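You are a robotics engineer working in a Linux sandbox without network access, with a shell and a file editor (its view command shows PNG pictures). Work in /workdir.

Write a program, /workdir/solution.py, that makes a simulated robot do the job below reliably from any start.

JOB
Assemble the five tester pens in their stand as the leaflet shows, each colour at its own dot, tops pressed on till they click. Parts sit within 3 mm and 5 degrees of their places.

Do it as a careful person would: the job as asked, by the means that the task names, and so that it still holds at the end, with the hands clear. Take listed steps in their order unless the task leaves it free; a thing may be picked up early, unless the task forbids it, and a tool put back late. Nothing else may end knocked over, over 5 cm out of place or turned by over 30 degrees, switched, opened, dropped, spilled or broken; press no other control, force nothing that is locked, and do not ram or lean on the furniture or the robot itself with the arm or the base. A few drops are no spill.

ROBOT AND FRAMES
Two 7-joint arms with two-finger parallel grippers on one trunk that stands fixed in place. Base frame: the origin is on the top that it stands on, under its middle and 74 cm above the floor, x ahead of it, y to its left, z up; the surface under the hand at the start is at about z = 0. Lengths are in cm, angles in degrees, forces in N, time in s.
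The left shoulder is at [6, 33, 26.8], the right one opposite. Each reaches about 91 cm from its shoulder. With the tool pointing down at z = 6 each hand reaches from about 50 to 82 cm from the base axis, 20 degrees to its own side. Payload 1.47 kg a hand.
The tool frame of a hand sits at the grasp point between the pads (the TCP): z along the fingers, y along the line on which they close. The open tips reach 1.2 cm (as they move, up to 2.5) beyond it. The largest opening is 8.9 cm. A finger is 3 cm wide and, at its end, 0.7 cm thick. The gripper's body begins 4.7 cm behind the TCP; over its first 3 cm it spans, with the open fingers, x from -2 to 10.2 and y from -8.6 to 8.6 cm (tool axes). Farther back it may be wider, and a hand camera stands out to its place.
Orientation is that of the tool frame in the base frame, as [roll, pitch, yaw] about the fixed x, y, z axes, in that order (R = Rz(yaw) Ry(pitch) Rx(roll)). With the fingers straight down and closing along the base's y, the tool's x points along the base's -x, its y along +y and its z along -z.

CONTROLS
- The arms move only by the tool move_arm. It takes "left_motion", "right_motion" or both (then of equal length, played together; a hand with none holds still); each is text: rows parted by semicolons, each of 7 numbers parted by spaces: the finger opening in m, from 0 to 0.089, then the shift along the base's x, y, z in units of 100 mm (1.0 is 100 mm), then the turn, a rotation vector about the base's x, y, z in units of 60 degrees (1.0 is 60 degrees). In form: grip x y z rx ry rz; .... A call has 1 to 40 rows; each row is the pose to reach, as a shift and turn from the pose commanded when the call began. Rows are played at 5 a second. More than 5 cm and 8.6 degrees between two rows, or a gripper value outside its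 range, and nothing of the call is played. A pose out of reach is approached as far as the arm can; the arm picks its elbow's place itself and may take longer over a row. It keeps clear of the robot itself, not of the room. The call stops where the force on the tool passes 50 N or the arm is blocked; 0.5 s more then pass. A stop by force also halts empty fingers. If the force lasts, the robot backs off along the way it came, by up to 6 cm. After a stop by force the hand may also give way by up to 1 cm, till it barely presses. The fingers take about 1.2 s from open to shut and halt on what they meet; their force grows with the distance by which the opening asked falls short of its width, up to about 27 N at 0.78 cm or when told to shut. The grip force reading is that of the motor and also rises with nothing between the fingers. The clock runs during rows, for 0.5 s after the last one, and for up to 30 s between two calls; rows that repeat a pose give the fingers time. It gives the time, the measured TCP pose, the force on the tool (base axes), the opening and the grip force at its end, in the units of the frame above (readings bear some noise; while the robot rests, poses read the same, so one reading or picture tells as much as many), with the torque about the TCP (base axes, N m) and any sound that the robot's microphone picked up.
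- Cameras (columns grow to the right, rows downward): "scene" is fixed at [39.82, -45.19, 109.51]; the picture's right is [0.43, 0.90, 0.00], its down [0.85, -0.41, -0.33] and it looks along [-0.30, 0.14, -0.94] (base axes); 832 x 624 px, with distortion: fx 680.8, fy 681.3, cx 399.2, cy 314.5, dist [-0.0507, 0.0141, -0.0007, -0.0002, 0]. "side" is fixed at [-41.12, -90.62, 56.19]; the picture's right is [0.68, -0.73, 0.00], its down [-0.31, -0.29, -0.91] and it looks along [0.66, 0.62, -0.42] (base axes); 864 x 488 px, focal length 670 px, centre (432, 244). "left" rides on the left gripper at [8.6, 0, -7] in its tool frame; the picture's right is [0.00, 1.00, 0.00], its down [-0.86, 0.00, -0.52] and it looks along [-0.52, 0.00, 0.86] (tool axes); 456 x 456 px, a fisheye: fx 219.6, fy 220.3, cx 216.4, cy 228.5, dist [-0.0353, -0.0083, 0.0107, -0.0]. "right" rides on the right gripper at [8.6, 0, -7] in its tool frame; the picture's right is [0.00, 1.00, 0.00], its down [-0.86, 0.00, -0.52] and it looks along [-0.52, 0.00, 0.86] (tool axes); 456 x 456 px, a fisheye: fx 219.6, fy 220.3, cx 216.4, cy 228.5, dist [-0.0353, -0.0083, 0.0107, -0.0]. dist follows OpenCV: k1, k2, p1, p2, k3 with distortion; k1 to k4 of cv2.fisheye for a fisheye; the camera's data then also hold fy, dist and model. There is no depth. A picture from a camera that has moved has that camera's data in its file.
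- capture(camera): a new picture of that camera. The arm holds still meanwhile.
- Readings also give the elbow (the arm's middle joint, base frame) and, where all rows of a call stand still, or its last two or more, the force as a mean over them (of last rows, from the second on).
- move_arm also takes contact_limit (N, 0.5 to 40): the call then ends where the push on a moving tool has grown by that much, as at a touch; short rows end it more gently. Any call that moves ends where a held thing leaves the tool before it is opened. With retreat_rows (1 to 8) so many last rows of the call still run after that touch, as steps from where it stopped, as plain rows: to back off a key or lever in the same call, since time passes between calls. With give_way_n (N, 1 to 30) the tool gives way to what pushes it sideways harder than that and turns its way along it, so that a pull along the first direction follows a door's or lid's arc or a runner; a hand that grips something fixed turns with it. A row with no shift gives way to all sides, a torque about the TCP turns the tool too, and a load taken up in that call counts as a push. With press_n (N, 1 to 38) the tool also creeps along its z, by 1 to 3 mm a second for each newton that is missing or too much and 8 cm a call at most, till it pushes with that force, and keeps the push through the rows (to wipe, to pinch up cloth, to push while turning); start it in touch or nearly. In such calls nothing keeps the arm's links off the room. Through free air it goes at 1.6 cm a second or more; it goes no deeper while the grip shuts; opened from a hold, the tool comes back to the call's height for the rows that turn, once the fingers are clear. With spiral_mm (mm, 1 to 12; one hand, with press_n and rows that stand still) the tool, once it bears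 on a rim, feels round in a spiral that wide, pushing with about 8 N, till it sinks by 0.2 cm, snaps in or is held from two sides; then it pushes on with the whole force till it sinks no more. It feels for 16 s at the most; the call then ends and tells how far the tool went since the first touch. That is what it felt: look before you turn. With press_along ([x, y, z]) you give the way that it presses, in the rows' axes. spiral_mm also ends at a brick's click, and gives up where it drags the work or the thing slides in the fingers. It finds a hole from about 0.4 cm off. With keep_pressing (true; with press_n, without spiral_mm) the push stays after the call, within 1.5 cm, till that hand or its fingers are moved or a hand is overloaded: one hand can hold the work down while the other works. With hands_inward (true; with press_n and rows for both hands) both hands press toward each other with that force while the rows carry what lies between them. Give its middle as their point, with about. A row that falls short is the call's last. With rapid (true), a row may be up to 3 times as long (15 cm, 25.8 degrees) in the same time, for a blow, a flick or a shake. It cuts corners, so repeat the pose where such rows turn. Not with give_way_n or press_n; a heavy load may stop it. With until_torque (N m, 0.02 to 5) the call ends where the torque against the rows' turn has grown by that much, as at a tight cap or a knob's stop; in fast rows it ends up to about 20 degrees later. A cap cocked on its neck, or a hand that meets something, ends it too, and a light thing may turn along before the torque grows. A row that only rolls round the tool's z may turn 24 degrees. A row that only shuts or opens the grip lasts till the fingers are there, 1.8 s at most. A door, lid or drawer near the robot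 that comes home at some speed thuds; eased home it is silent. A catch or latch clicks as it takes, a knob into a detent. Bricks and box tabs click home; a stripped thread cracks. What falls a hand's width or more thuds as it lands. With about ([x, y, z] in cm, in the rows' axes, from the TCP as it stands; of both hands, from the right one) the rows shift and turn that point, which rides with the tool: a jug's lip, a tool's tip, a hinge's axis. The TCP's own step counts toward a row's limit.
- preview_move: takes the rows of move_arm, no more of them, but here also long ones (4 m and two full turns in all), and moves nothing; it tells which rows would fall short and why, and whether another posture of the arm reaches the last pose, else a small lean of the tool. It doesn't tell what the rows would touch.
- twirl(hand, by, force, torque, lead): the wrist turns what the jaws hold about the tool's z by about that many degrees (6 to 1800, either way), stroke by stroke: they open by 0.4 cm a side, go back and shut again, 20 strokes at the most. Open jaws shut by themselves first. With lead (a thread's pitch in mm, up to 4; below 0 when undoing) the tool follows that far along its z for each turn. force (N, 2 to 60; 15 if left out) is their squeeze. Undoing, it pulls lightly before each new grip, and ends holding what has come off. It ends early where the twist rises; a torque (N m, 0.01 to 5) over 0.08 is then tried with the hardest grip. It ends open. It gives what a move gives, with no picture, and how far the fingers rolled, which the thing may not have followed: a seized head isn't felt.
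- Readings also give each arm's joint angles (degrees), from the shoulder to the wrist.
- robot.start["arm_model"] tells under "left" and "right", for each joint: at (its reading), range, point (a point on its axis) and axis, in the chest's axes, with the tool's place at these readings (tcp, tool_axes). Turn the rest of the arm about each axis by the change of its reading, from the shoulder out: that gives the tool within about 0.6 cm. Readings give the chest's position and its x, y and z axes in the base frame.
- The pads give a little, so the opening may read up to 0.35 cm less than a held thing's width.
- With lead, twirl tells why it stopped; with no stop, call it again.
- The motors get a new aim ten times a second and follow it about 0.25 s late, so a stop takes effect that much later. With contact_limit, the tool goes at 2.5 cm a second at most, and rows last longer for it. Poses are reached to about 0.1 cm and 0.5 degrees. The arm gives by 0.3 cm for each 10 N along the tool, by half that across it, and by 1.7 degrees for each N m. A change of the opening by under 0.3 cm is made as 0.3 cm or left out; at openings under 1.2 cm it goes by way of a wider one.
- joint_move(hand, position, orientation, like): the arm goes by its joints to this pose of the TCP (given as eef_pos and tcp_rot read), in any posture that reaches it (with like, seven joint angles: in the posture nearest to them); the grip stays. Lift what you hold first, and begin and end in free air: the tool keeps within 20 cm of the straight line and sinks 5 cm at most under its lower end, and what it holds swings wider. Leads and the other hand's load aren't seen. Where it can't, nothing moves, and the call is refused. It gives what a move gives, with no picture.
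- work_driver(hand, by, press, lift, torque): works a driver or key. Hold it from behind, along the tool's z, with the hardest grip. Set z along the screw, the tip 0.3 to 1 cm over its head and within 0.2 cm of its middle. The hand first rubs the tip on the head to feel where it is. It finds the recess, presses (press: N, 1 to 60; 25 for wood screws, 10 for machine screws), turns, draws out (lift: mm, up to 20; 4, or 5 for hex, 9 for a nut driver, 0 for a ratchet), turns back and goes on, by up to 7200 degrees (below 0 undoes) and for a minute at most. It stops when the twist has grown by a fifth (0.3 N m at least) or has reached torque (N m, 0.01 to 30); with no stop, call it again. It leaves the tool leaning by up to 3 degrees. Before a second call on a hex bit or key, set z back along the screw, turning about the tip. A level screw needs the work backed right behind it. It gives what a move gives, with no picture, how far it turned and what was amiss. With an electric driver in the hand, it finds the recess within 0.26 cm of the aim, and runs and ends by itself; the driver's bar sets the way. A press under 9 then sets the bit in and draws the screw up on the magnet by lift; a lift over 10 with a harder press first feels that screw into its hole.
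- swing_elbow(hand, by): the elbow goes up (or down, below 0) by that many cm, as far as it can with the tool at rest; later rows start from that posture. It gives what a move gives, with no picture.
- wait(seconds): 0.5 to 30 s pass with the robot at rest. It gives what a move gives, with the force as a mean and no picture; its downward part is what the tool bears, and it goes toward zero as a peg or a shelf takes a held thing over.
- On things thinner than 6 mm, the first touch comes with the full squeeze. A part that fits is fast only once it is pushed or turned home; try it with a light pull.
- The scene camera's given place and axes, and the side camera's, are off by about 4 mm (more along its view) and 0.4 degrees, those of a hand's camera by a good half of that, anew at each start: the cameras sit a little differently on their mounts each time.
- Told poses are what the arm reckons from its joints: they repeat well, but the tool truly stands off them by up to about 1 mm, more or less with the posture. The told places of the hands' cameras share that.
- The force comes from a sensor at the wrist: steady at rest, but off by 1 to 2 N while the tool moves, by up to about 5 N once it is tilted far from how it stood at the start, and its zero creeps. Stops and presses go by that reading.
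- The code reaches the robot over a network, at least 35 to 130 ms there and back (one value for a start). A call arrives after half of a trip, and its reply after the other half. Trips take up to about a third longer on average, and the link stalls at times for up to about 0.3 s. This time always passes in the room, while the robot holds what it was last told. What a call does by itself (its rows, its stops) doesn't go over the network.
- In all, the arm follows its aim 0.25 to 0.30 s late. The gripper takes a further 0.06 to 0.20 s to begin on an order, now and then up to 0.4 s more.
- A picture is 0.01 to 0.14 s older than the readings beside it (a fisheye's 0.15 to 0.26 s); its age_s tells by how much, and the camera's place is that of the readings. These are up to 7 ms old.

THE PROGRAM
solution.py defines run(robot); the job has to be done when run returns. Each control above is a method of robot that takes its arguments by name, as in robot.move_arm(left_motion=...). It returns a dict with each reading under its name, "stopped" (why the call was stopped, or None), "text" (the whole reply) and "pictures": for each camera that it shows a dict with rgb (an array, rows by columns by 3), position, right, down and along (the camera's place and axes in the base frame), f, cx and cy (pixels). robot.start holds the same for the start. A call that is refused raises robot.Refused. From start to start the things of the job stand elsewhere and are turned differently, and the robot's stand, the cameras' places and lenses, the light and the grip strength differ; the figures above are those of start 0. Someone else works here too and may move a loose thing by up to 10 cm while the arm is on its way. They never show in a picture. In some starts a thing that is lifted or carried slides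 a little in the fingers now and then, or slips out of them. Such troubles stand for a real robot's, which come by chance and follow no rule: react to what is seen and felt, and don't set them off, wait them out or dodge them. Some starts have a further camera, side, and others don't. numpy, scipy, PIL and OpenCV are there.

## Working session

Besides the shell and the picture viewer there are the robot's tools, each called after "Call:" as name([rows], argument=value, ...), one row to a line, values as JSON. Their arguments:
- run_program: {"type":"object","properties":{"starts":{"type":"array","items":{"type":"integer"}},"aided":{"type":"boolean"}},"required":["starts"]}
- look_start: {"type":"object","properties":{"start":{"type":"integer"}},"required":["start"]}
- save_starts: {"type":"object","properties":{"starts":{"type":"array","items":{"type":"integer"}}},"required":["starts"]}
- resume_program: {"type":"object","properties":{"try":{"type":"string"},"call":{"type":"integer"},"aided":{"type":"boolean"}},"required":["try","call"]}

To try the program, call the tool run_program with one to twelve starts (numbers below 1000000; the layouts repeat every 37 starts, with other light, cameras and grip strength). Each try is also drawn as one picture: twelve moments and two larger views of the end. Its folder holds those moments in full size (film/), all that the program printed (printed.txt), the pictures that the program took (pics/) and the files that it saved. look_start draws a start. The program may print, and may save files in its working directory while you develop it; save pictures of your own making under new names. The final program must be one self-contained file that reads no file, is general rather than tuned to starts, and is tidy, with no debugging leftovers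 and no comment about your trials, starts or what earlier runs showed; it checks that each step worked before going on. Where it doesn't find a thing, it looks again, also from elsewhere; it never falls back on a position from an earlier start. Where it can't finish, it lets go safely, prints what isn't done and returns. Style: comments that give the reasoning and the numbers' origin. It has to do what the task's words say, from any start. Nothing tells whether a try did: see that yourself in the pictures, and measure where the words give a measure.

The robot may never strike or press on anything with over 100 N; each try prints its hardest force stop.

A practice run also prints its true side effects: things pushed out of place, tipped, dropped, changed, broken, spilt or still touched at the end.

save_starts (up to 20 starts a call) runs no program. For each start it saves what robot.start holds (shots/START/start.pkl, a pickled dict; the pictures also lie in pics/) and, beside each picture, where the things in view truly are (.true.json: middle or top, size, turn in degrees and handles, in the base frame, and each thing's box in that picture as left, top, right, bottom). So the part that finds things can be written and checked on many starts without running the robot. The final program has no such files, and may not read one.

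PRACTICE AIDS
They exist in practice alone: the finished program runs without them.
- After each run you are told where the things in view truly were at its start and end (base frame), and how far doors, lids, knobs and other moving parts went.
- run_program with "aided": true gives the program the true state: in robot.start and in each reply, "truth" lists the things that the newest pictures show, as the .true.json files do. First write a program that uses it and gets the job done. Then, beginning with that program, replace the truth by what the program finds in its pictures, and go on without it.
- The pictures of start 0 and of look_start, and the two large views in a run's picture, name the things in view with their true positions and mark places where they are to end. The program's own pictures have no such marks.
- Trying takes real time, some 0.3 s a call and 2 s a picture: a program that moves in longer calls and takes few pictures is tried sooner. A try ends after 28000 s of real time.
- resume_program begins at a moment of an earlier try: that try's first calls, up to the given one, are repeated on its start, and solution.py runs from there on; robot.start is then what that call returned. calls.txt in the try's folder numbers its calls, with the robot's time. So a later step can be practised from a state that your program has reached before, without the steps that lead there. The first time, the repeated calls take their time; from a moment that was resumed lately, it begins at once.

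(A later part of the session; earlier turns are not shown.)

```bash
cd /workdir && cat src/80_handling.py src/85_job.py src/90_run.py
```

```text
# ---------------------------------------------------------------- reaching, taking and moving parts

HOVER = 8.0
# How far each part's tip is taken past its rim: a barrel until its shoulder meets the hole's edge, a refill until
# the fingers are 0.5 cm over the barrel, a top by the length of its spigot.
DEPTH = {'barrel': 1.8, 'refill': 8.6, 'top': 0.8}


class Option(collections.namedtuple('Option', 'cost hand hold q')):
    """A hand's posture above a hold."""

    @property
    def effort(self):
        """The cost with the way there, and with the other arm's way to its rest."""
        return self.cost + np.linalg.norm(self.q - self.hand.q) / 150 + 1.5 * (not self.hand.other.parked)


def easiest(options):
    return min(options, key=lambda option: option.effort, default=None)


class Handling(Bench):
    """`aimed` are the holds gone to in the present step, and `shunned` those of steps that failed."""

    def __init__(self, robot):
        super().__init__(robot)
        self.aimed, self.shunned, self.taken = [], [], None
        self.setbacks, self.board_slid = collections.Counter(), 0

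    def options(self, hands, holds, rise, solids, way=None):
        """The postures from which a hand can come down by `rise` to one of the holds, and go on along the way."""
        found, shifts = [], [rise * UP, np.zeros(3)] + ([] if way is None else [way])
        for hand in hands if holds else ():
            q, cost = hand.postures(np.array([hold.position + shifts for hold in holds]),
                                    np.array([hold.R for hold in holds]), PALM_BALLS, solids, 8)
            cost += [[hold.cost + 1.5 * sum(map(hold.resembles, self.shunned))] for hold in holds]
            found += [Option(cost[i, j], hand, holds[i], q[i, j]) for i, j in zip(*np.nonzero(np.isfinite(cost)))]
        return found

    def visit(self, option, what):
        """Brings the option's hand above its hold."""
        if option is None:
            raise Trouble('no hand gets to the ' + what)
        _, hand, hold, q = option
        self.aimed.append(hold)
        if not hand.held:
            hand.set_opening(hold.opening)
        self.go(hand, q)
        self.check_grip(hand)
        return hand, hold

    def fittings(self, hand, held, width):
        """The options for bringing the held part to full depth in its place."""
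        kind, colour = held.key
        solids = self.obstacles(held.key, *self.fitted.intersection(pen(colour)))
        holds = standing_holds(held, self.kit.hole(colour) + (RIM[kind] - DEPTH[kind]) * UP, width)
        return self.options([hand], clear_holds(holds, solids), DEPTH[kind] + 5, solids)

    def plan(self, part, holds, to_fit, bound=np.inf):
        """The best option for taking the part at an effort below the bound, or None. With `to_fit`, the hand must be
        able to go on to the stand."""
        solids, best = self.around(part, part.key), None
        hands = sorted(self.hands, key=lambda hand: hand.parked)
        for hand, group in itertools.product(hands, by_style(clear_holds(holds, solids))):
            bound = best.effort if best else bound
            if Option(group[0].cost, hand, None, hand.q).effort > bound:
                continue
            starts = [start for start in self.options([hand], group[:24], HOVER, solids) if start.effort < bound]
            if starts and to_fit:
                ends = self.fittings(hand, group[0].held, group[0].width)
                q = np.array([start.q for start in starts])
                onward = np.min([np.full(len(q), np.inf)]
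                                + [end.cost + np.linalg.norm(q - end.q, axis=1) / 150 for end in ends], 0)
                starts = [start._replace(cost=start.cost + more) for start, more in zip(starts, onward)]
            best = easiest(start for start in starts if start.effort < bound) or best
        return best

    def lower(self, hand, hold):
        """Comes down to the hold, the last 2 cm slowly and ready to stop at a touch."""
        hand.reach(hold.position + 2 * UP, hold.R, contact_limit=6)
        hand.aim(np.zeros(3), hold.position + 2 * UP)
        hand.shift(hold.position - hand.position, step=0.4, contact_limit=4)
        if hand.position[2] > hold.position[2] + 0.25:
            raise Trouble('the fingers met something on their way down')

    def take(self, option, loosely=False):
        """Takes and lifts the option's part. It is looked at once more first, as it may have been moved meanwhile;
        after two setbacks it has been inspected from elsewhere, and that counts for more."""
        hand, hold = self.visit(option, option.hold.part.name)
        part = self.glance(hand, hold.part) or self.setbacks[hold.part.key] >= 2 and hold.part
        if not part:
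            raise Trouble('the %s is not where it was' % hold.part.name)
        self.taken = hold = hold.following(part)
        self.unsure.update(set(self.lying_near(part.centre, 5)) if part.kind == 'top' else ())
        self.lower(hand, hold)
        held = part.in_tool(hand.position, hand.R)
        # The full squeeze comes at 0.78 cm under the part's width.
        hand.set_opening(0 if loosely else max(hold.width - 0.9, 0))
        least, most = (0.3, part.length + 0.4) if loosely else (hold.width - 0.35, hold.width + 0.3)
        if not least < hand.width < most:
            width = hand.width
            hand.set_opening(hold.opening)
            raise Trouble('the fingers closed to %.1f cm on the %s' % (width, part.name))
        # The pads have centred the part and, unless it is held from end to end, turned it square to themselves.
        axis = held.axis if hand.width > 2 else unit(held.axis * [1, 0, 1])
        hand.held = held.placed(held.centre * [1, 0, 1] - axis * held.length / 2, axis)
        hand.grip, hand.heard = (0.55 if loosely else hand.width), ''
        del self.parts[part.key]
        hand.shift(HOVER * UP)
        self.check_grip(hand)

    def check_grip(self, hand):
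        if hand.held and hand.width < hand.grip - 0.25:
            part, hand.held = hand.load, None
            self.last_seen[part.key] = part.centre
            self.unsure.update(self.lying_near(part.centre, 8))
            raise Trouble('the %s slipped from the fingers' % part.name)

    def let_go(self, hand, part, opening, rise):
        hand.set_opening(opening)
        hand.held, self.parts[part.key] = None, part
        hand.shift(rise * UP)

    def set_down(self, option):
        """Lowers the held part to the option's hold until it touches, and leaves it there."""
        hand, hold = self.visit(option, 'place for the part that it holds')
        hand.reach(hold.position + 5 * UP, hold.R, contact_limit=6)
        hand.aim(np.zeros(3), hold.position + 5 * UP)
        hand.shift(hold.position - 0.1 * UP - hand.position, step=0.3, contact_limit=2.5)
        self.unsure.add(hold.part.key)
        self.let_go(hand, hold.part, max(hold.opening, hand.width + 0.6), HOVER)

    def put_back(self, hand):
        self.set_down(easiest(self.options([hand], [self.taken], HOVER, self.around(self.taken.part))))

    def lay_down(self, hand):
        """Lays the held part on a free spot, turned so that it can be taken for fitting. It may end a little off,
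        so spots away from walls are better."""
        handiest, best = [], None
        for spot in self.kit.spots():
            holds = lying_holds(hand.held, self.taken.R, self.kit, spot, hand.width)
            if holds and not self.lying_near(spot, hand.held.length + 2):
                solids = self.around(holds[0].part)
                narrow = max(0, 5 - clearance(self.kit.walls, (spot + UP)[None], 0))
                options = [option._replace(cost=option.cost + narrow)
                           for option in self.options([hand], clear_holds(holds, solids), HOVER, solids)]
                handiest += filter(None, (easiest(o for o in options if o.hold is hold) for hold in holds))
        for option in sorted(handiest, key=lambda option: option.effort)[:60]:
            # Taking and fitting a part cost 3 at the least.
            if best and option.effort + 3 > best.effort:
                break
            then = self.plan(option.hold.part, square_holds(option.hold.part), True)
            best = easiest(filter(None, (best, option._replace(cost=option.cost + (then.cost if then else 20)))))
        self.set_down(best)

    def move_out(self, key, bound):
        """Lifts a lying part out of a corner and lays it where it can be taken properly."""
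        part = self.parts[key]
        option = not part.upright and self.plan(part, loose_holds(part), False, bound)
        if option:
            self.take(option, loosely=True)
            self.lay_down(option.hand)
        return bool(option)

    def pushes(self, point, way, depth, solids, staying):
        """The options for pushing at a point: clear of all solids at first, and of those `staying` along the way."""
        holds = clear_holds(clear_holds(pad_pushes(point, way, depth), solids), staying, np.outer((0.33, 0.67, 1), way))
        return self.options(self.hands, [group[0] for group in by_style(holds)], HOVER, solids, way)

    def push(self, option, way, force):
        """Gives how far the hand got."""
        hand, hold = self.visit(option, 'place to push at')
        self.lower(hand, hold)
        hand.shift(way, step=0.3, contact_limit=force)
        gone = (hand.position - hold.position) @ unit(way)
        hand.shift(-0.3 * unit(way))
        hand.shift(HOVER * UP, contact_limit=8)
        return gone

    def sweep(self, key):
        """Pushes parts that lie too close to each other and to the walls toward a place with room for the fingers,
        2.8 cm round one's middle. It goes 6 cm at a time, since they turn and roll on the way."""
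        keys, steps, ways = self.lying_near(self.parts[key].centre, 7), np.arange(2, 24, 0.5), {}
        for last, direction in itertools.product(map(self.parts.get, keys), heading(self.kit.board.yaw + np.arange(4) * 90)):
            ahead = [part for part in map(self.parts.get, keys) if (part.centre - last.centre) @ direction > -0.5
                     and abs(np.cross(part.centre - last.centre, direction)[2]) < 2.8]
            middles = np.array([part.centre for part in ahead]) + steps[:, None, None] * direction
            room = clearance(self.kit.walls + FEET, middles[..., None, :], 0)
            cost = 0.15 * steps + 4 * np.maximum(0, 2.8 - room.max(1)) + 99 * np.cumsum(room.min(1) < 0.4)
            if cost.min() < 6:
                way = direction * (min(steps[cost.argmin()], 6) + GOOD_GAP)
                point = last.centre + direction * ((last.outline() @ direction).min() - GOOD_GAP)
                option = easiest(self.pushes(point, way, last.radius - FLOOR_GAP, self.around(last),
                                             self.around(last, *(part.key for part in ahead))))
                if option:
                    ways[option.effort + 3 * cost.min()] = option, way, ahead
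        if not ways:
            return False
        option, way, ahead = ways[min(ways)]
        self.unsure.update(keys)
        gone = self.push(option, way, 4)
        for part in ahead:
            self.parts[part.key] = part.placed(part.tip + unit(way) * max(gone - GOOD_GAP, 0), part.axis)
        if gone < 1.5:
            raise Trouble('the parts jammed')
        return True

    def slide_board(self, key, within):
        """Close to its own feet the robot can hardly bring its hands down. A part on the board within so many cm
        of one is brought out by pushing the board away at the refills' block. The board may end 5 cm out of place;
        pushed crosswise it also turns, and its end then goes 1.3 times as far as the block."""
        centre, block = self.parts[key].centre, self.kit.wood[1]
        outward = min(((centre - foot.centre) * [1, 1, 0] for foot in FEET), key=np.linalg.norm)
        if self.board_slid > 0.7 or np.linalg.norm(outward) > within or self.kit.plate.distance(centre) > 1:
            return False
        staying = [self.kit.holder] + self.kit.keep_out() + [s for key in self.fitted for s in self.parts[key].solids()]
        for axis, full in sorted(((0, 3.6), (1, 4.5), (1, -4.5)), key=lambda s: -s[1] * outward @ block.axes[:, s[0]])[:2]:
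            direction = np.sign(full) * block.axes[:, axis]
            way = direction * (abs(full) * (1 - self.board_slid) + 0.6)
            point = block.centre + (block.half[2] - 0.8) * UP - direction * (block.half[axis] + 0.6)
            option = easiest(self.pushes(point, way, 0.8, self.obstacles(), staying))
            if option:
                self.doubtful = True
                self.board_slid += max(self.push(option, way, 15) - 0.6, 1) / abs(full)
                return True
        return False
# ---------------------------------------------------------------- the job

# Where to feel next for an opening that was missed, in steps along the pads (x) and across them (y). The pads centre
# a part across themselves, so most of the doubt lies along them.
PROBES = ((0, 0), (1, 0), (-1, 0), (0.5, 0.85), (-0.5, -0.85), (-0.5, 0.85), (0.5, -0.85), (2, 0), (-2, 0),
          (1.5, 0.85), (-1.5, -0.85), (-1.5, 0.85), (1.5, -0.85), (0, 1.7), (0, -1.7), (3, 0), (-3, 0))
PROBE_STEP = {'barrel': 0.5, 'refill': 0.4, 'top': 0.28}
# Where the fingertips close on a pen without and with its top: the height over the stand, and its width there.
UPPER_END = {'barrel': (6.2, 1.16), 'top': (7.9, 1.3)}
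# A part is given up after so many failed steps, or after so many looks that found it sitting wrong.
PATIENCE, CHECKS = 8, 5


class Job(Handling):
    def __init__(self, robot):
        super().__init__(robot)
        self.clicked, self.confirmed, self.checks = set(), set(), collections.Counter()

    def feel(self, hand, rim, depth, step):
        """Lowers the held part from over the rim until it touches. Gives how deep its tip got and whether it touched."""
        hand.aim(hand.held.tip, rim + 0.6 * UP)
        reply = hand.shift(-(depth + 0.6) * UP, step=step, contact_limit=2.5)
        self.check_grip(hand)
        return rim[2] - hand.load.tip[2], bool(reply['stopped'])

    def press(self, hand, key, forces):
        """Presses down with rising force until the part clicks home. A top takes about 14 N."""
        for force in forces:
            if 'snap' not in hand.heard:
                hand.shift(np.zeros(3), rest=8, press_n=force, press_along=[0, 0, -1])
        if 'snap' in hand.heard:
            self.clicked.add(key)

    def insert(self, hand):
        """Feels for the opening and takes the held part into it."""
        kind, colour = hand.held.key
        across = unit(hand.R[:, 1] * [1, 1, 0])
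        steps = PROBE_STEP[kind] * np.array([np.cross(UP, across), across])
        for probe in PROBES:
            rim = self.kit.hole(colour) + RIM[kind] * UP + probe @ steps
            if kind == 'barrel':
                if self.feel(hand, rim, DEPTH[kind], 0.4)[0] > 0.9:
                    return
            elif kind == 'refill':
                # Beside the barrel the refill would come down on the stand, 7.4 cm below the rim.
                if self.feel(hand, rim, DEPTH[kind], 0.4)[0] > 8:
                    return
            else:
                depth, touched = self.feel(hand, rim, DEPTH[kind] + 0.6, 0.1)
                if touched and depth > 0.35:
                    return
            hand.shift((rim[2] + 0.6 - hand.load.tip[2]) * UP, step=1.5)
        self.upright.discard(colour)
        raise Trouble('the %s found no way in' % hand.held.name)

    def carry(self, hand, width):
        """Brings the held part over its place, and gives the tool's pose for it at full depth."""
        return self.visit(easiest(self.fittings(hand, hand.held, width)), 'stand with the ' + hand.held.name)[1]

    def fit(self, key, bound):
        kind, colour = key
        option = self.plan(self.parts[key], square_holds(self.parts[key]), True, bound)
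        if not option:
            return False
        hand, width = option.hand, option.hold.width
        self.take(option)
        goal = self.carry(hand, width)
        if not self.unmoved(self.stand_in(hand.look())):
            self.find_stand_again([hand])
            goal = self.carry(hand, width)
        hand.reach(goal.position + (DEPTH[kind] + 0.6) * UP, goal.R, contact_limit=6)
        self.insert(hand)
        if kind == 'top':
            self.press(hand, key, (15, 19))
            # This takes the load off the arm, which has also given way sideways under it.
            hand.shift(0.6 * UP)
        elif kind == 'barrel':
            # Its shoulder catches on the hole's edge while it is gripped; it slides home between loosened pads.
            hand.set_opening(width + 0.3)
        self.let_go(hand, self.kit.fitted(*key), width + 0.8, 7)
        self.fitted.add(key)
        self.unsure.discard(key)
        if kind == 'refill':
            self.confirmed.add(key)
        elif kind == 'top' and key not in self.clicked:
            self.confirm(key)
        return True

    def confirm(self, key):
        """Looks whether all fitted parts of this one's kind sit right. One that stands proud or hasn't clicked is
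        pushed home. A pen is stood straight if its top is off by half of the 0.3 cm allowed; that also tells by
        touch whether a part that doesn't show is there."""
        keys = [other for other in PARTS if other[0] == key[0] and other in self.fitted]
        self.checks.update(set(keys) - self.confirmed)
        views, top = self.stand_from_all_sides(), key[0] == 'top'
        if len(views) < 2:
            self.find_stand_again()
            raise Trouble('the pens do not show plainly')
        self.confirmed.difference_update(keys)
        for key, offset in [(key, self.off_seat(key, views)) for key in keys]:
            proud = offset is not None and (offset[2] > 0.45 or top and key not in self.clicked)
            if proud:
                self.push_home(key)
            if offset is None or top and (proud or np.linalg.norm(offset[:2]) > 0.15):
                self.straighten(key)
            elif not proud:
                self.confirmed.add(key)
        return True

    def from_above(self, colour, height, sides, opening):
        """Brings a hand over a pen, for its fingertips to come straight down to that height over the stand."""
        position = self.kit.hole(colour) + (height + finger_reach(opening)) * UP
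        holds = [Hold(None, position, tool_axes(-UP, side), opening, opening, 0) for side in sides]
        return self.visit(easiest(self.options(self.hands, holds, 5, self.obstacles(*pen(colour)))), colour + ' pen')

    def push_home(self, key):
        """Presses a part into its seat with the shut fingertips, for when it stuck or slid between the pads."""
        kind, colour = key
        hand, hold = self.from_above(colour, SEAT[kind] + SHAPES[kind][-1][1] + 2.5, heading(np.arange(4) * 90), 0)
        hand.heard = ''
        self.lower(hand, hold)
        if hand.shift(-2.8 * UP, step=0.2, contact_limit=2.5)['stopped']:
            self.press(hand, key, (16, 22) if kind == 'top' else (5,))
        hand.shift(5 * UP)

    def straighten(self, key):
        """A barrel may lean by 5 degrees in its hole, 0.8 cm at the rim, and is too clear to see which way.
        Closing the fingers on its rim or its top, across the row and then along it, stands it up."""
        kind, colour = key
        height, width = UPPER_END[kind]
        for side in self.kit.stand.axes.T[1::-1]:
            hand, hold = self.from_above(colour, height, (side, -side), width + 2.1)
            self.lower(hand, hold)
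            hand.set_opening(width - 0.4)
            found = hand.width > width - 0.25
            hand.set_opening(width + 1)
            hand.shift(5 * UP)
            if not found:
                if not self.find_stand_again():
                    for record in (self.fitted, self.confirmed, self.clicked):
                        record.discard(key)
                    self.last_seen[key] = self.parts.pop(key).centre
                raise Trouble('the fingers missed the %s %s' % key[::-1])
        self.upright.add(colour)
        return True

    def recover(self):
        """Gets the hands clear and empty. What a hand holds goes back where it lay, or else to a free spot."""
        for hand in self.hands:
            if hand.position[2] < 20:
                hand.shift(min(20 - hand.position[2], HOVER) * UP, contact_limit=8)
            for release in (self.put_back, self.lay_down) * 2:
                try:
                    self.check_grip(hand)
                    if hand.held:
                        release(hand)
                except Trouble as trouble:
                    print('Setback:', trouble)

    def pending(self):
        """The parts to fit, or else to check, next: all barrels, then all refills, then all tops, as the leaflet
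        has it."""
        colours = self.kit.order
        for kind in SHAPES:
            keys = [(kind, colour) for colour in colours]
            todo = ([key for key in keys if key not in self.fitted and self.setbacks[key] < PATIENCE]
                    or [key for key in keys if key in self.fitted - self.confirmed and self.checks[key] < CHECKS])
            if todo:
                return sorted(todo, key=lambda key: int(self.setbacks[key]))
            colours = [key[1] for key in keys if key in self.fitted]
        return []

    def steps(self, todo):
        """What could be done next, in order of preference. Parts that can be taken as they lie go first, which
        makes room for the rest."""
        if todo[0] in self.fitted:
            yield self.confirm, todo[0]
        if self.doubtful:
            yield lambda key: self.review() or True, todo[0]
        for key in todo[::-1]:
            if key[0] != 'barrel' and key[1] not in self.upright:
                yield lambda key: self.straighten(('barrel', key[1])), key
        for key in todo:
            if key in self.unsure or key not in self.parts:
                yield lambda key: self.inspect(key) or True, key
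        sure, any_way = ([functools.partial(step, bound=bound) for step in (self.fit, self.move_out)] for bound in (9, 30))
        near, far = (functools.partial(self.slide_board, within=within) for within in (15, 24))
        yield from itertools.product([*sure, near, self.sweep, *any_way, far], todo)

    def advance(self, todo):
        for step, key in self.steps(todo):
            self.aimed = []
            try:
                if step(key):
                    self.setbacks[key] += 0.25 * (key not in self.fitted and bool(self.aimed))
                    return
            except Trouble as trouble:
                print('Setback:', trouble)
                self.setbacks[key] += 1
                self.shunned += self.aimed
                self.unsure.add(key)
                self.recover()
                return
        self.setbacks.update(todo * 2)
        self.unsure.update(todo)

    def work(self):
        self.survey()
        while self.pending():
            self.advance(self.pending())

    def leave(self):
        """Opens the fingers low over the table if a part could not be set down, and draws both arms back."""
        for hand in self.hands:
            if hand.held:
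                hand.shift(-min(hand.position[2], 24) * UP, step=0.7, contact_limit=2.5)
                self.let_go(hand, hand.load, hand.width + 1, HOVER)
            if not hand.parked:
                hand.travel(Hand.REST, self.obstacles())
def run(robot):
    job = Job(robot)
    for stage in (job.work, job.leave):
        try:
            stage()
        except (Trouble, robot.Refused) as trouble:
            print('Stopped:', trouble)
    missing = ['%s %s' % key[::-1] for key in PARTS if key not in job.confirmed]
    print('Not known to sit right: ' + ', '.join(missing) if missing else 'All five pens are assembled.')
```

```bash
cd /workdir && cat src/60_seeing.py dbg.py
```

```text
# ---------------------------------------------------------------- pictures

# What each refill takes from the red, green and blue behind it.
INKS = ((0.86, 0.9, 1), (1, 0.86, 0.26), (0.39, 0.9, 1), (1, 0.62, 0.97), (0.12, 0.54, 1))


def gripper_outline(position, R, opening):
    """Boxes that cover what the gripper hides from its own camera."""
    tip, boxes = finger_reach(opening), [((-1, 0, -9.2), (6.6, 12, 10))]
    for side in (-1, 1):
        boxes += [((0, side * (opening / 2 + 0.7), tip - 2.2), (3.2, 1.5, 4.6)),
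                  ((0, side * (opening / 2 + 2.2), tip - 6.0), (3.4, 4.6, 4.6))]
    return [Box(position + R @ centre, R, size) for centre, size in boxes]


class View:
    """A hand camera's picture. `mount` corrects the told camera by a shift and a turn in its own axes,
    and `white` is the colour that the stand has in this camera."""

    def __init__(self, picture, gripper, mount, white):
        self.picture, self.gripper, self.white = picture, gripper, white
        told = np.column_stack([picture[name] for name in ('right', 'down', 'along')])
        self.place = picture['position'] + told @ mount[:3]
        self.axes = told @ Rotation.from_rotvec(mount[3:], degrees=True).as_matrix()

    def retuned(self, mount, white):
        return View(self.picture, self.gripper, mount, white)

    def rgb(self):
        """With the colour cast taken out, and scaled so that the usual brightness is 1."""
        rgb = self.picture['rgb'] / self.white
        return (rgb / np.median(rgb[40:280, 100:340, 1])).astype(np.float32)

    def evidence(self):
        """For each colour a picture from 0 to 1. In log(red / green) and log(blue / green) the parts lie at: red
        (1.0, 0), orange (0.6, -0.6), green (-0.5, -0.5), blue (-0.3, 0.5); wood is at (0.26, -0.34) at most."""
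        rgb = self.rgb
        red, blue = (np.log((rgb[..., k] + 0.05) / (rgb[..., 1] + 0.05)) for k in (0, 2))
        seen = {'red': ramp(np.minimum(red, red + blue), 0.25, 0.6),
                'green': ramp(np.minimum(-red, -blue), 0.1, 0.32),
                'blue': ramp(np.minimum(blue - red, 2 * blue), 0.2, 0.6)}
        seen['orange'] = ramp(np.minimum(red, -blue), 0.32, 0.46) * ramp(rgb[..., 0], 0.4, 0.6) * (1 - seen['red'])
        plain = 1 - np.max(list(seen.values()), 0)
        around = self.background(31)
        seen['black'] = plain * ramp(rgb.max(2) / np.clip(around.max(2), 0.8, 1.1), 0.72, 0.45)
        seen['white'] = plain * ramp(rgb.min(2) / around.min(2), 1.1, 1.35)
        seen['wood'] = (red - blue) / 0.4
        # Each of the five colours, and a hole, is dark in at least one channel.
        seen['spot'] = ramp(rgb.min(2) / cv2.dilate(cv2.blur(rgb.min(2), (3, 3)), np.ones((17, 17))), 0.85, 0.45)
        return seen

    def inks(self):
        """The same for refills, which are so thin that what lies behind shows through: they are told by how much
        of that they take away in each channel."""
        taken = 1 - self.rgb / self.background(19)
        fits = np.exp((unit(taken) @ unit(INKS).T - 1) / 0.01) + 1e-30
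        shares = fits / fits.sum(2, keepdims=True) * ramp(taken.max(2, keepdims=True), 0.15, 0.45)
        return dict(zip(COLOURS, np.moveaxis(shares, 2, 0).astype(np.float32).copy()))

    def background(self, size):
        return cv2.medianBlur(np.clip(self.rgb * 100, 1, 255).astype(np.uint8), size) / np.float32(100)

    def showing(self, colour, kind=None):
        return (self.inks if kind == 'refill' else self.evidence)[colour]

    def project(self, points):
        lens, ray = self.picture, (points - self.place) @ self.axes
        across = np.hypot(ray[..., 0], ray[..., 1]) + 1e-9
        angle = np.arctan2(across, ray[..., 2])
        bent = angle * np.polyval([*lens['dist'][::-1], 1], angle ** 2)
        # The told centre counts from the corner of the first pixel, arrays from its middle.
        return ray[..., :2] * (bent / across)[..., None] * [lens['f'], lens['fy']] + [lens['cx'], lens['cy']] - 0.5

    def rays(self, pixels):
        lens = self.picture
        flat = (pixels + 0.5 - [lens['cx'], lens['cy']]) / [lens['f'], lens['fy']]
        angle = bent = np.linalg.norm(flat, axis=-1, keepdims=True)
        for _ in range(4):
            angle = bent / np.polyval([*lens['dist'][::-1], 1], angle ** 2)
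        return np.concatenate([unit(flat) * np.sin(angle), np.cos(angle)], -1) @ self.axes.T

    def sample(self, image, points):
        pixels = self.project(points).astype(np.float32)
        flat = pixels.reshape(-1, pixels.shape[-2], 2)
        return cv2.remap(image, flat, None, cv2.INTER_LINEAR).reshape(pixels.shape[:-1] + image.shape[2:])

    def sees(self, points, solids=()):
        """The lens is good out to 54 degrees from its axis."""
        rays = unit(points - self.place)
        visible = rays @ self.axes[:, 2] > np.cos(np.radians(54))
        for solid in [*self.gripper, *solids]:
            toward = solid.centre - self.place
            near = visible & (np.maximum(rays @ toward, 0) ** 2 > toward @ toward - solid.bound ** 2)
            if near.any():
                visible[near] = ~solid.hides(points[near], self.place)
        return visible


def chart(views, colour, points, solids=(), unseen=0.0, kind=None):
    """The evidence for a colour at these points, from all views that see them; near ones count most."""
    total, weights = np.full(points.shape[:-1], unseen * 1e-12), np.full(points.shape[:-1], 1e-12)
    for view in views:
        weight = view.sees(points, solids) / np.sum((points - view.place) ** 2, -1) ** 2
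        total += weight * view.sample(view.showing(colour, kind), points)
        weights += weight
    return total / weights


def matches(image, points, pitch, size, pattern, yaws, count=1):
    """The best places (score, point, yaw) of a pattern in a chart whose rows run along y. The pattern gives for
    points of its own frame where the chart should be high and where low; a perfect match scores 1."""
    high, low = pattern(Place([0, 0, 0], 0).grid(size / 2, size / 2, pitch))
    kernel, scores = (high / high.sum() - low / low.sum()).astype(np.float32), []
    for yaw in yaws:
        turned = cv2.warpAffine(kernel, cv2.getRotationMatrix2D([len(kernel) // 2] * 2, float(yaw), 1), kernel.shape)
        scores.append(cv2.filter2D(image.astype(np.float32), -1, turned))
    best, turns, found = np.max(scores, 0), np.argmax(scores, 0), []
    for _ in range(count):
        at = np.unravel_index(best.argmax(), best.shape)
        found.append((best[at], points[at], yaws[turns[at]]))
        best[np.linalg.norm(points - points[at], axis=-1) < size / 2] = -1
    return found


# ---------------------------------------------------------------- finding the stand and the board

def stand_pattern(points):
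    apart = np.linalg.norm(points[..., None, :] - DISCS, axis=-1).min(-1)
    return apart < DISC_RADIUS, (apart > DISC_RADIUS + 0.3) & (np.abs(points) < STAND / 2 - 0.3).all(-1)


def find_stand(views, around, reach):
    """The stand's rough place within `reach` of a point at the height of its top, or None."""
    points = Place(around, 0).grid(reach + 12, reach + 12, 0.2)
    image = chart(views, 'spot', points, unseen=0.4)
    score, point, yaw = matches(image, points, 0.2, 24, stand_pattern, np.arange(0, 360, 3))[0]
    if score < 0.4:
        return None
    # Turned half round, the pattern nearly fits again; the dots are the row that has colours.
    both = [Place(point, yaw), Place(Place(point, yaw).at(HOLES[2] + DOTS[2]), yaw + 180)]
    return max(both, key=lambda stand: dot_colours(views, stand)[:, 1:].sum())


def dot_colours(views, stand):
    """How much each dot looks like each colour."""
    points = np.array([Place(dot, 0).grid(0.3, 0.3, 0.15) for dot in stand.at(DOTS)])
    return np.column_stack([chart(views, colour, points).mean((1, 2)) for colour in COLOURS])


def disc_pixels(view, stand, solids):
    """The middles of the holes and dots that show plainly near where they should: {number: pixel}."""
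    found = {}
    for number, centre in enumerate(stand.at(DISCS)):
        for _ in range(4):
            points = Place(centre, 0).grid(1.3, 1.3, 0.1)
            rgb, apart = view.sample(view.rgb, points), np.linalg.norm(points - centre, axis=-1)
            ground = np.median(rgb[(apart > 1.05) & (apart < 1.3)], 0)
            contrast = ground - np.median(rgb[apart < 0.5], 0) + 1e-6
            share = ramp((ground - rgb) @ contrast / (contrast @ contrast), 0.25, 0.75) * (apart < 1.15) + 1e-9
            centre = np.tensordot(share, points, 2) / share.sum()
        radius = np.sqrt(share.sum() / np.pi) * 0.1
        if (abs(radius - DISC_RADIUS) < 0.12 and (contrast / ground).max() > 0.4
                and view.sees(points[apart < 1.0], solids).all()):
            found[number] = view.project(centre)
    return found


def disc_errors(views, pixels, stand):
    """In units of 0.2 px, which is how well a disc's middle is found."""
    return np.concatenate([(view.project(stand.at(DISCS[k])) - pixel) / 0.2
                           for view, found in zip(views, pixels) for k, pixel in found.items()])


def calibrate(views, stand):
    """The camera's mount and the stand's place that fit views from several sides, or None.
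    The mount is expected within 0.3 cm and 0.3 degrees of what is told."""
    pixels = []
    for view in views:
        rough = find_stand([view], stand.origin, 3)
        pixels.append(disc_pixels(view, rough, ()) if rough and rough.axes[:, 0] @ stand.axes[:, 0] > 0 else {})
    if sum(len(found) >= 7 for found in pixels) < 3:
        return None

    def errors(x):
        mounted = [view.retuned(x[:6], view.white) for view in views]
        return np.append(disc_errors(mounted, pixels, stand.moved(x[6:])), x[:6] / 0.3)

    fit = least_squares(errors, np.zeros(10), loss='soft_l1', f_scale=2)
    return (fit.x[:6], stand.moved(fit.x[6:])) if np.median(np.abs(fit.fun)) < 2 else None


def stand_white(views, stand):
    points = stand.grid(3, 11, 0.3)
    return np.median(np.vstack([view.sample(view.picture['rgb'], points)[view.sees(points)] for view in views]), 0)


def locate_stand(view, kit, rough, solids):
    """The stand's exact place near a rough one, from one calibrated view. None unless three discs show there,
    two of them dots of the right colours."""
    pixels = rough and disc_pixels(view, rough, solids)
    if not pixels or len(pixels) < 3:
        return None
    fit = least_squares(lambda x: disc_errors([view], [pixels], rough.moved(np.insert(x, 2, 0))), np.zeros(3),
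                        loss='soft_l1', f_scale=2)
    stand = rough.moved(np.insert(fit.x, 2, 0))
    colours = dot_colours([view], stand)[range(5), [COLOURS.index(colour) for colour in kit.order]]
    return stand if np.count_nonzero(colours > 0.4) >= 2 and np.median(np.abs(fit.fun)) < 4 else None


def board_pattern(points):
    outside = Box([0, 0, 0], np.eye(3), BOARD).distance(points)
    wood = clearance([Box([x, y, 0], np.eye(3), size) for (x, y, _), size in WOOD], points[..., None, :], 0)
    return (outside > 0.5) & (outside < 1.5) | (wood < -0.3), (outside < -0.3) & (wood > 1)


def find_board(views, stand):
    """The board's rough place, or None: a grey plate on a wooden table, with wooden pieces on it."""
    points = Place(stand.origin - (STAND[2] - 1) * UP, 0).grid(55, 55, 0.4)
    image = np.clip(chart(views, 'wood', points, unseen=0.5), 0, 1)
    score, point, yaw = matches(image, points, 0.4, 82, board_pattern, np.arange(0, 360, 2))[0]
    return Place(point - UP, yaw) if score > 0.5 else None


def refine_board(views, kit):
    """Moves the board's model onto the edges between wood and grey. Only edges whose side face is turned away
    from the camera are used, as those are true outlines."""
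    for reach in (1.2, 0.8, 0.5, 0.5):
        rows, offsets = [], []
        for box in [kit.plate] + kit.wood:
            for k, sign in itertools.product((0, 1), (-1, 1)):
                normal, half = sign * box.axes[:, k], box.half[1 - k] - 0.3
                edge = (box.centre + box.half[2] * UP + box.half[k] * normal
                        + np.outer(np.linspace(-half, half, int(half) + 4), box.axes[:, 1 - k]))
                across = edge[:, None] + np.outer(np.linspace(-reach, reach, 15), normal) + 0.02 * UP
                for view in views:
                    wood = view.sample(view.evidence['wood'], across)
                    inner, outer = wood[:, :3].mean(1), wood[:, -3:].mean(1)
                    good = ((np.abs(inner - outer) > 0.6) & view.sees(across, kit.solids).all(1)
                            & (unit(view.place - edge) @ normal < 0.05))
                    # Edges count less from afar, where a pixel and the arm's own errors are larger.
                    weight = 20 / np.linalg.norm(edge[good] - view.place, axis=1)
                    inside = ramp(wood[good], outer[good, None], inner[good, None]).mean(1)
                    swing = np.radians(np.cross(edge[good] - kit.board.origin, normal)[:, 2])
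                    rows.append(weight[:, None] * np.column_stack([np.tile(normal[:2], (len(swing), 1)), swing]))
                    offsets.append(weight * (inside - 0.5) * 2 * reach * 15 / 14)
        rows, offsets = np.vstack(rows), np.concatenate(offsets)
        fit = least_squares(lambda x: np.append(rows @ x - offsets, 0.2 * x), np.zeros(3), loss='soft_l1', f_scale=0.1)
        kit.board = kit.board.moved(np.insert(fit.x, 2, 0))
    return np.count_nonzero(np.abs(fit.fun) < 0.15)


# ---------------------------------------------------------------- finding parts

def silhouette(part, eye, rays, start, blur):
    """How far the part, from `start` along it, covers each ray with its colour and with its white end."""
    cos, toward = rays @ part.axis, part.tip - eye
    sin = np.sqrt(np.maximum(1 - cos ** 2, 1e-6))
    aside = np.abs(rays @ np.cross(part.axis, toward)) / sin
    along = (rays @ toward * cos - part.axis @ toward) / sin
    covers = []
    for a, b, radius in SHAPES[part.kind]:
        bulge = np.abs(cos) * np.sqrt(np.maximum(radius ** 2 - aside ** 2, 0))
        inside = np.minimum(radius - aside, bulge + np.minimum(along - max(a, start) * sin, b * sin - along))
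        covers.append(ramp(inside, -blur, blur) * (b > start))
    white, coloured = covers.pop(), np.max(covers, 0)
    return (np.where(cos < 0, np.minimum(coloured, 1 - white), coloured),
            np.where(cos < 0, white, np.minimum(white, 1 - coloured)))


class Window:
    """The pixels of a view around a part that nothing hides."""

    def __init__(self, view, part, solids, margin):
        self.view = view
        along = np.linspace(0, part.length, int(3 * part.length))
        free = along[clearance(solids, part.at(along)[:, None], 0) > 0] if part.upright else along
        self.start = free[0] if len(free) else 0.0
        spine = part.at(along[along >= self.start])
        distance = np.linalg.norm(spine - view.place, axis=1)
        self.pixel = distance.mean() / view.picture['f']
        mask, pixels = np.zeros(view.rgb.shape[:2], np.uint8), view.project(spine).round().astype(int)
        for pixel, far in zip(pixels, distance):
            cv2.circle(mask, pixel.tolist(), int((part.radius + margin) * view.picture['f'] / max(far, 5)) + 1, 1, -1)
        rays = view.rays(np.column_stack([columns, rows]))
        depth = distance[np.argmax(rays @ unit(spine - view.place).T, 1)] - 2 * part.radius
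        keep = view.sees(view.place + rays * depth[:, None], solids)
        self.rays, self.shown = rays[keep], keep.sum() / max(len(keep), 1)
        self.colour = view.showing(part.colour, part.kind)[rows, columns][keep]
        self.white = view.evidence['white'][rows, columns][keep]

    def cover(self, part, blur=0.0):
        return silhouette(part, self.view.place, self.rays, self.start, max(blur, self.pixel))


def windows(views, part, solids, margin):
    """Of the views that show a fair share of the part, the three that show it best."""
    found = [Window(view, part, solids, margin) for view in views if view.sees(part.at([0, part.length / 2])).any()]
    return sorted((w for w in found if w.shown > 0.35), key=lambda w: w.pixel / w.shown)[:3]


def likeness(views, part, solids):
    """How well the pictures bear the part out: the overlap (0 to 1) of its outline with its colour, plus up to
    a quarter for a white end that is white. None where no picture shows the place."""
    sums = np.zeros(4)
    for window in windows(views, part, solids, 0.5):
        coloured, white = window.cover(part)
        sums += [np.minimum(coloured, window.colour).sum(), np.maximum(coloured, window.colour).sum(),
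                 white @ window.white, white.sum()]
    return sums[0] / sums[1] + 0.25 * sums[2] / (sums[3] + 1) if sums[1] > 10 else None


def fit_part(views, part, solids, spread, axes=np.eye(3)):
    """Moves the part's outline onto its colour. `spread` is how far it may be off, as three shifts and three turns
    in the given axes (0 where it can't). Neighbouring pixels err together, so each is given little weight."""
    spread, first = np.asarray(spread, float), part
    free, x = np.diag(spread)[spread > 0], np.zeros(np.count_nonzero(spread))
    for margin, blur in ((0.9, 0.4), (0.5, 0.0)):
        near = windows(views, part, solids, margin)

        def errors(x):
            moved = first.moved(x @ free, first.centre, axes)
            return np.concatenate([x] + [(w.cover(moved, blur)[0] - w.colour) * 0.5 for w in near])

        x = least_squares(errors, x, xtol=1e-3, ftol=1e-3, max_nfev=15).x
        part = first.moved(x @ free, first.centre, axes)
    return part


def settle(views, part, kit, solids):
    """Fits a part that stands in a hole or lies, and gives its score with it. A lying one is tried both ways round."""
    if part.upright:
        fits = [fit_part(views, part, solids, (0.12, 0.12, 0, 0, 0, 0))]
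    else:
        fits, coloured = [], (SHAPES[part.kind][0][0] + SHAPES[part.kind][-1][0]) / 2
        for fit in (part, kit.lying(*part.key, part.at(2 * coloured - part.length / 2), bearing(-part.axis))):
            for _ in range(2):
                fit = fit_part(views, fit, solids, (1, 1, 0, 0, 0, 20))
                fit = kit.lying(*part.key, fit.centre, bearing(fit.axis))
            fits.append(fit)
    return max(((likeness(views, fit, solids) or 0, fit) for fit in fits), key=lambda found: found[0])


def lying_guesses(views, kind, colour, kit):
    """Where the colour forms a bar of the part's size on the board or the table."""
    part = Part(kind, colour, [0, 0, 0], [1, 0, 0])
    begins, ends = SHAPES[kind][0][0], SHAPES[kind][-1][0]
    ahead = np.array([view.place + 0.3 * view.place[2] * view.axes[:, 2] for view in views])
    points = Place((ahead.max(0) + ahead.min(0)) / 2, 0).grid(*np.ptp(ahead, axis=0)[:2] / 2 + 20, 0.15)
    points[..., 2] = kit.floor(points) + part.radius + 0.05
    image = chart(views, colour, points, kit.walls, kind=kind)

    def bar(own):
        outside = np.maximum(np.abs(own[..., 0]) - (ends - begins) / 2, np.abs(own[..., 1]) - part.radius)
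        return outside < 0, (outside > 0.15) & (outside < 0.7)

    found = matches(image, points, 0.15, ends + 1.6, bar, np.arange(0, 180, 5 if ends > 5 else 12), 5)
    return [kit.lying(kind, colour, point + heading(yaw) * (part.length - begins - ends) / 2, yaw)
            for score, point, yaw in found if score > 0.2]
import pickle,time,traceback,inspect
np.set_printoptions(precision=2,suppress=True,linewidth=170)
class Spy:
    def __init__(s,r): s.r=r; s.start=r.start; s.Refused=r.Refused; s.log=[]; s.n=0; s.truth={}; s.v=False; s.last=None; s.all=[]
    def __getattr__(s,name):
        def f(**k):
            s.n+=1
            try: L=getattr(s.r,name)(**k)
            except s.r.Refused as e:
                h=[h for h in JOB.hands if h.side==k.get('hand')]
                s.all.append('#%d REFUSED %s %s'%(s.n,np.round(k.get('like',0)),e));print('  #%d'%s.n,'REFUSED',k.get('hand'),'' if h else str(e)[:150]);raise
            if name=='capture': s.truth={t['name'].replace('pen ','').replace('bare ',''):t for t in L.get('truth',[])}
            elif name!='wait':
                h=k.get('hand') or ('left' if 'left_motion' in k else 'right')
                ex=[l for l in L['text'].split('\n') if not l.startswith(('left_','right_','chest','time','head','left joints','right joints'))]
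                s.last=' '.join(map(str,['  #%d'%s.n,name[:4],h[0],L[h+'_eef_pos'],'F',L[h+'_force'],'w',L[h+'_width'],[e[:110] for e in ex]]))
                s.all.append(s.last+' '+inspect.stack()[2].function+' '+inspect.stack()[3].function+' '+str(L[h+'_joint angles']))
                if name=='joint_move' and np.abs(np.array(L[h+'_joint angles'])-k['like']).max()>25: print('  #%d other posture'%s.n,np.round(k['like']),np.round(L[h+'_joint angles']))
                if s.v or [l for l in ex if l!='heard: snap' and 'changed by as much' not in l]: print(s.last)
            return L
        return f
def wrap(cls,name,after=None,before=None):
    old=getattr(cls,name)
    def f(self,*a,**k):
        if before: before(self,*a,**k)
        r=old(self,*a,**k)
        if after: after(self,r,*a,**k)
        return r
    setattr(cls,name,f)
def off(part):
    t=SPY.truth.get(part.name)
    return '?' if t is None else '%s tilt %d'%(np.array(t['centre'])-part.centre,t['tilt'])
def on_look(hand,view):
    tag=inspect.stack()[2].function
    SPY.log.append(dict(n=SPY.n,tag=tag,side=hand.side,picture=view.picture,position=hand.position,R=hand.R,width=hand.width,mount=hand.mount,white=hand.white,truth=SPY.truth,held=hand.held and (hand.held.key,hand.held.tip,hand.held.axis),
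       parts={k:(p.tip,p.axis) for k,p in JOB.parts.items()},cur=CUR[0],order=JOB.kit and JOB.kit.order,kit=JOB.kit and (JOB.kit.board.origin.copy(),JOB.kit.board.yaw,JOB.kit.stand.origin.copy(),JOB.kit.stand.yaw)))
    if hand.held:
        t=SPY.truth.get(hand.held.name)
        if t:
            e=(np.array(t['centre'])-hand.load.centre)@hand.R
            if np.linalg.norm(e)>.33 or abs(t['tilt']-np.degrees(np.arccos(abs(hand.load.axis[2]))))>3: print('  #%d'%SPY.n,'HELD off',hand.held.name,e,'tilt',t['tilt'])
    for k in JOB.fitted:
        p=JOB.parts[k];t=SPY.truth.get(p.name)
        if t and k[0]=='top' and not JOB.doubtful:
            bad=t['tilt']>1 or np.linalg.norm(np.array(t['centre'])-p.centre)>.33
            if bad!=(k in BAD): BAD.symmetric_difference_update([k]);print('  #%d'%SPY.n,'LEANS' if bad else 'straight',p.name,off(p))
CUR=[None];BAD=set();BEFORE={}
def on_take(job,o,**k):
    p=o.hold.part;CUR[0]=p.key;t=SPY.truth.get(p.name)
    if p.kind!='barrel' and not p.upright: print('#%d'%SPY.n,'take',*p.key,o.hand.side[0],np.array(o.hold.style),'c%.1f/%.0f'%(o.hold.cost,o.effort),'op %.1f'%o.hold.opening,off(p))
def on_glance(j,r,hand,p):
    t=SPY.truth.get(p.name)
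    if r is None or t and np.linalg.norm(t['centre']-r.centre)>.3: print('  #%d GLANCE'%SPY.n,p.name,r and r.centre-p.centre,off(r or p))
def on_update(j,r,views,keys):
    for k in keys:
        a,b=BEFORE.get(k),j.parts.get(k)
        if a and b is None: print('  #%d LOST'%SPY.n,*k)
        elif a and len(BEFORE)>5 and SPY.truth.get(b.name) and np.linalg.norm(SPY.truth[b.name]['centre']-b.centre)>.35: print('  #%d WRONG'%SPY.n,*k,off(b))
def on_off(j,r,k,views):
    t=SPY.truth.get('%s %s'%k[::-1]);tr=t and np.array(t['centre'])-j.kit.fitted(*k).centre
    if r is None or abs(r[2])>.25 or k[0]=='top' and np.linalg.norm(r[:2])>.12 or len(views)<3: print('  #%d seat'%SPY.n,*k,len(views),r,'true',tr)
def on_advance(j,todo):
    dump(j,todo[0][0])
    if todo[0][0]=='top' or sum(j.setbacks.values())>=1: dump(j,str(SPY.n))
def hooks():
    wrap(Hand,'look',on_look);wrap(Job,'take',before=on_take);wrap(Job,'glance',on_glance)
    wrap(Job,'feel',lambda j,r,*a:FEEL.append('%.2f%s'%(r[0],'*' if r[1] else '')))
    wrap(Job,'insert',lambda j,r,*a:len(FEEL)>1 and print('  #%d feel'%SPY.n,CUR[0],*FEEL),lambda *a:FEEL.clear())
    wrap(Job,'press',lambda j,r,h,k,*a:k in j.clicked or print('  #%d NO SNAP'%SPY.n,CUR[0],*FEEL))
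    wrap(Job,'survey',lambda j,r:len(j.parts)<15 and print('#%d'%SPY.n,'survey misses',[k for k in PARTS if k not in j.parts]))
    #wrap(Job,'find_stand_again',lambda j,r,*a:j.doubtful and print('  STAND',j.kit.stand.origin,'%.1f'%j.kit.stand.yaw,'board',j.kit.board.origin,'%.1f'%j.kit.board.yaw))
    wrap(Job,'off_seat',on_off)
    wrap(Job,'straighten',before=lambda j,k:k[0]=='top' and print('  #%d straighten'%SPY.n,*k))
    for n in ('search','push_home'): wrap(Job,n,before=lambda j,k,n=n:print('  #%d'%SPY.n,n,*k))
    wrap(Job,'update',on_update,lambda j,*a:(BEFORE.clear(),BEFORE.update(j.parts)))
    wrap(Job,'advance',before=on_advance)
    wrap(Job,'push',lambda j,r,o,way,f:print('#%d'%SPY.n,'push',o.hand.side[0],np.array(o.hold.style),way[:2],'f',f,'c%.1f'%o.cost,'gone %.1f'%r))
    wrap(Job,'recover',before=lambda j:print(SPY.last[:90]))
    wrap(Job,'review',lambda j,r:print('  #%d review'%SPY.n,'stand',j.kit.stand.origin,'%.1f'%j.kit.stand.yaw,'board',j.kit.board.origin,'%.1f'%j.kit.board.yaw))
    wrap(Job,'lay_down',before=lambda j,h:h.width>2 or print('  grip %.2f'%h.width))
DUMPED=set()
def dump(j,tag):
    if tag in DUMPED: return
    DUMPED.add(tag);tag=='top' and print('#%d'%SPY.n,'stage',tag)
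    k=j.kit
    pickle.dump(dict(n=SPY.n,board=(k.board.origin,k.board.yaw),stand=(k.stand.origin,k.stand.yaw),order=k.order,parts={a:(p.tip,p.axis) for a,p in j.parts.items()},fitted=j.fitted,confirmed=j.confirmed,clicked=j.clicked,upright=j.upright,unsure=j.unsure,slid=j.board_slid,sob=(j.stand_on_board.origin,j.stand_on_board.yaw),doubtful=j.doubtful,last_seen=j.last_seen,
      hands=[(h.mount,h.white,h.opening) for h in j.hands],start={a:SPY.start[a] for a in ('arm_model','chest position')}),open('state_%s.pkl'%tag,'wb'))
def restore(robot,path):
    global SPY,JOB
    d=pickle.load(open(path,'rb'));SPY=Spy(robot);SPY.n=d['n'];SPY.start=dict(robot.start,**d['start']);hooks();j=JOB=Job(SPY)
    j.kit=Kit(Place(*d['board']),Place(*d['stand']),d['order']);j.parts={a:Part(*a,*v) for a,v in d['parts'].items()};j.fitted=d['fitted'];j.upright=d['upright'];j.confirmed=d.get('confirmed',{k for k in j.fitted if k[0]!='top'});j.clicked=d.get('clicked',set(j.fitted));j.unsure=d.get('unsure',set(j.parts)-j.fitted);j.board_slid=d.get('slid',0);j.stand_on_board=Place(*d.get('sob',d['stand']));j.doubtful=d.get('doubtful',False);j.last_seen=d.get('last_seen',{})
    for h,(m,w,o) in zip(j.hands,d['hands']): h.mount,h.white,h.opening=m,w,o
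    return j
def finish(f):
    try: f()
    except Exception: print(traceback.format_exc()[-900:])
    try: JOB.leave()
    except Exception: print(traceback.format_exc()[-500:])
    print('END missing',[k for k in PARTS if k not in JOB.confirmed],'n',SPY.n,'cpu %d'%time.process_time())
    pickle.dump(SPY.log,open('log.pkl','wb'));open('all.txt','w').write('\n'.join(SPY.all))
FEEL=[]
def run(robot):
    global SPY,JOB
    SPY=Spy(robot);hooks();JOB=Job(SPY)
    finish(JOB.work)
```

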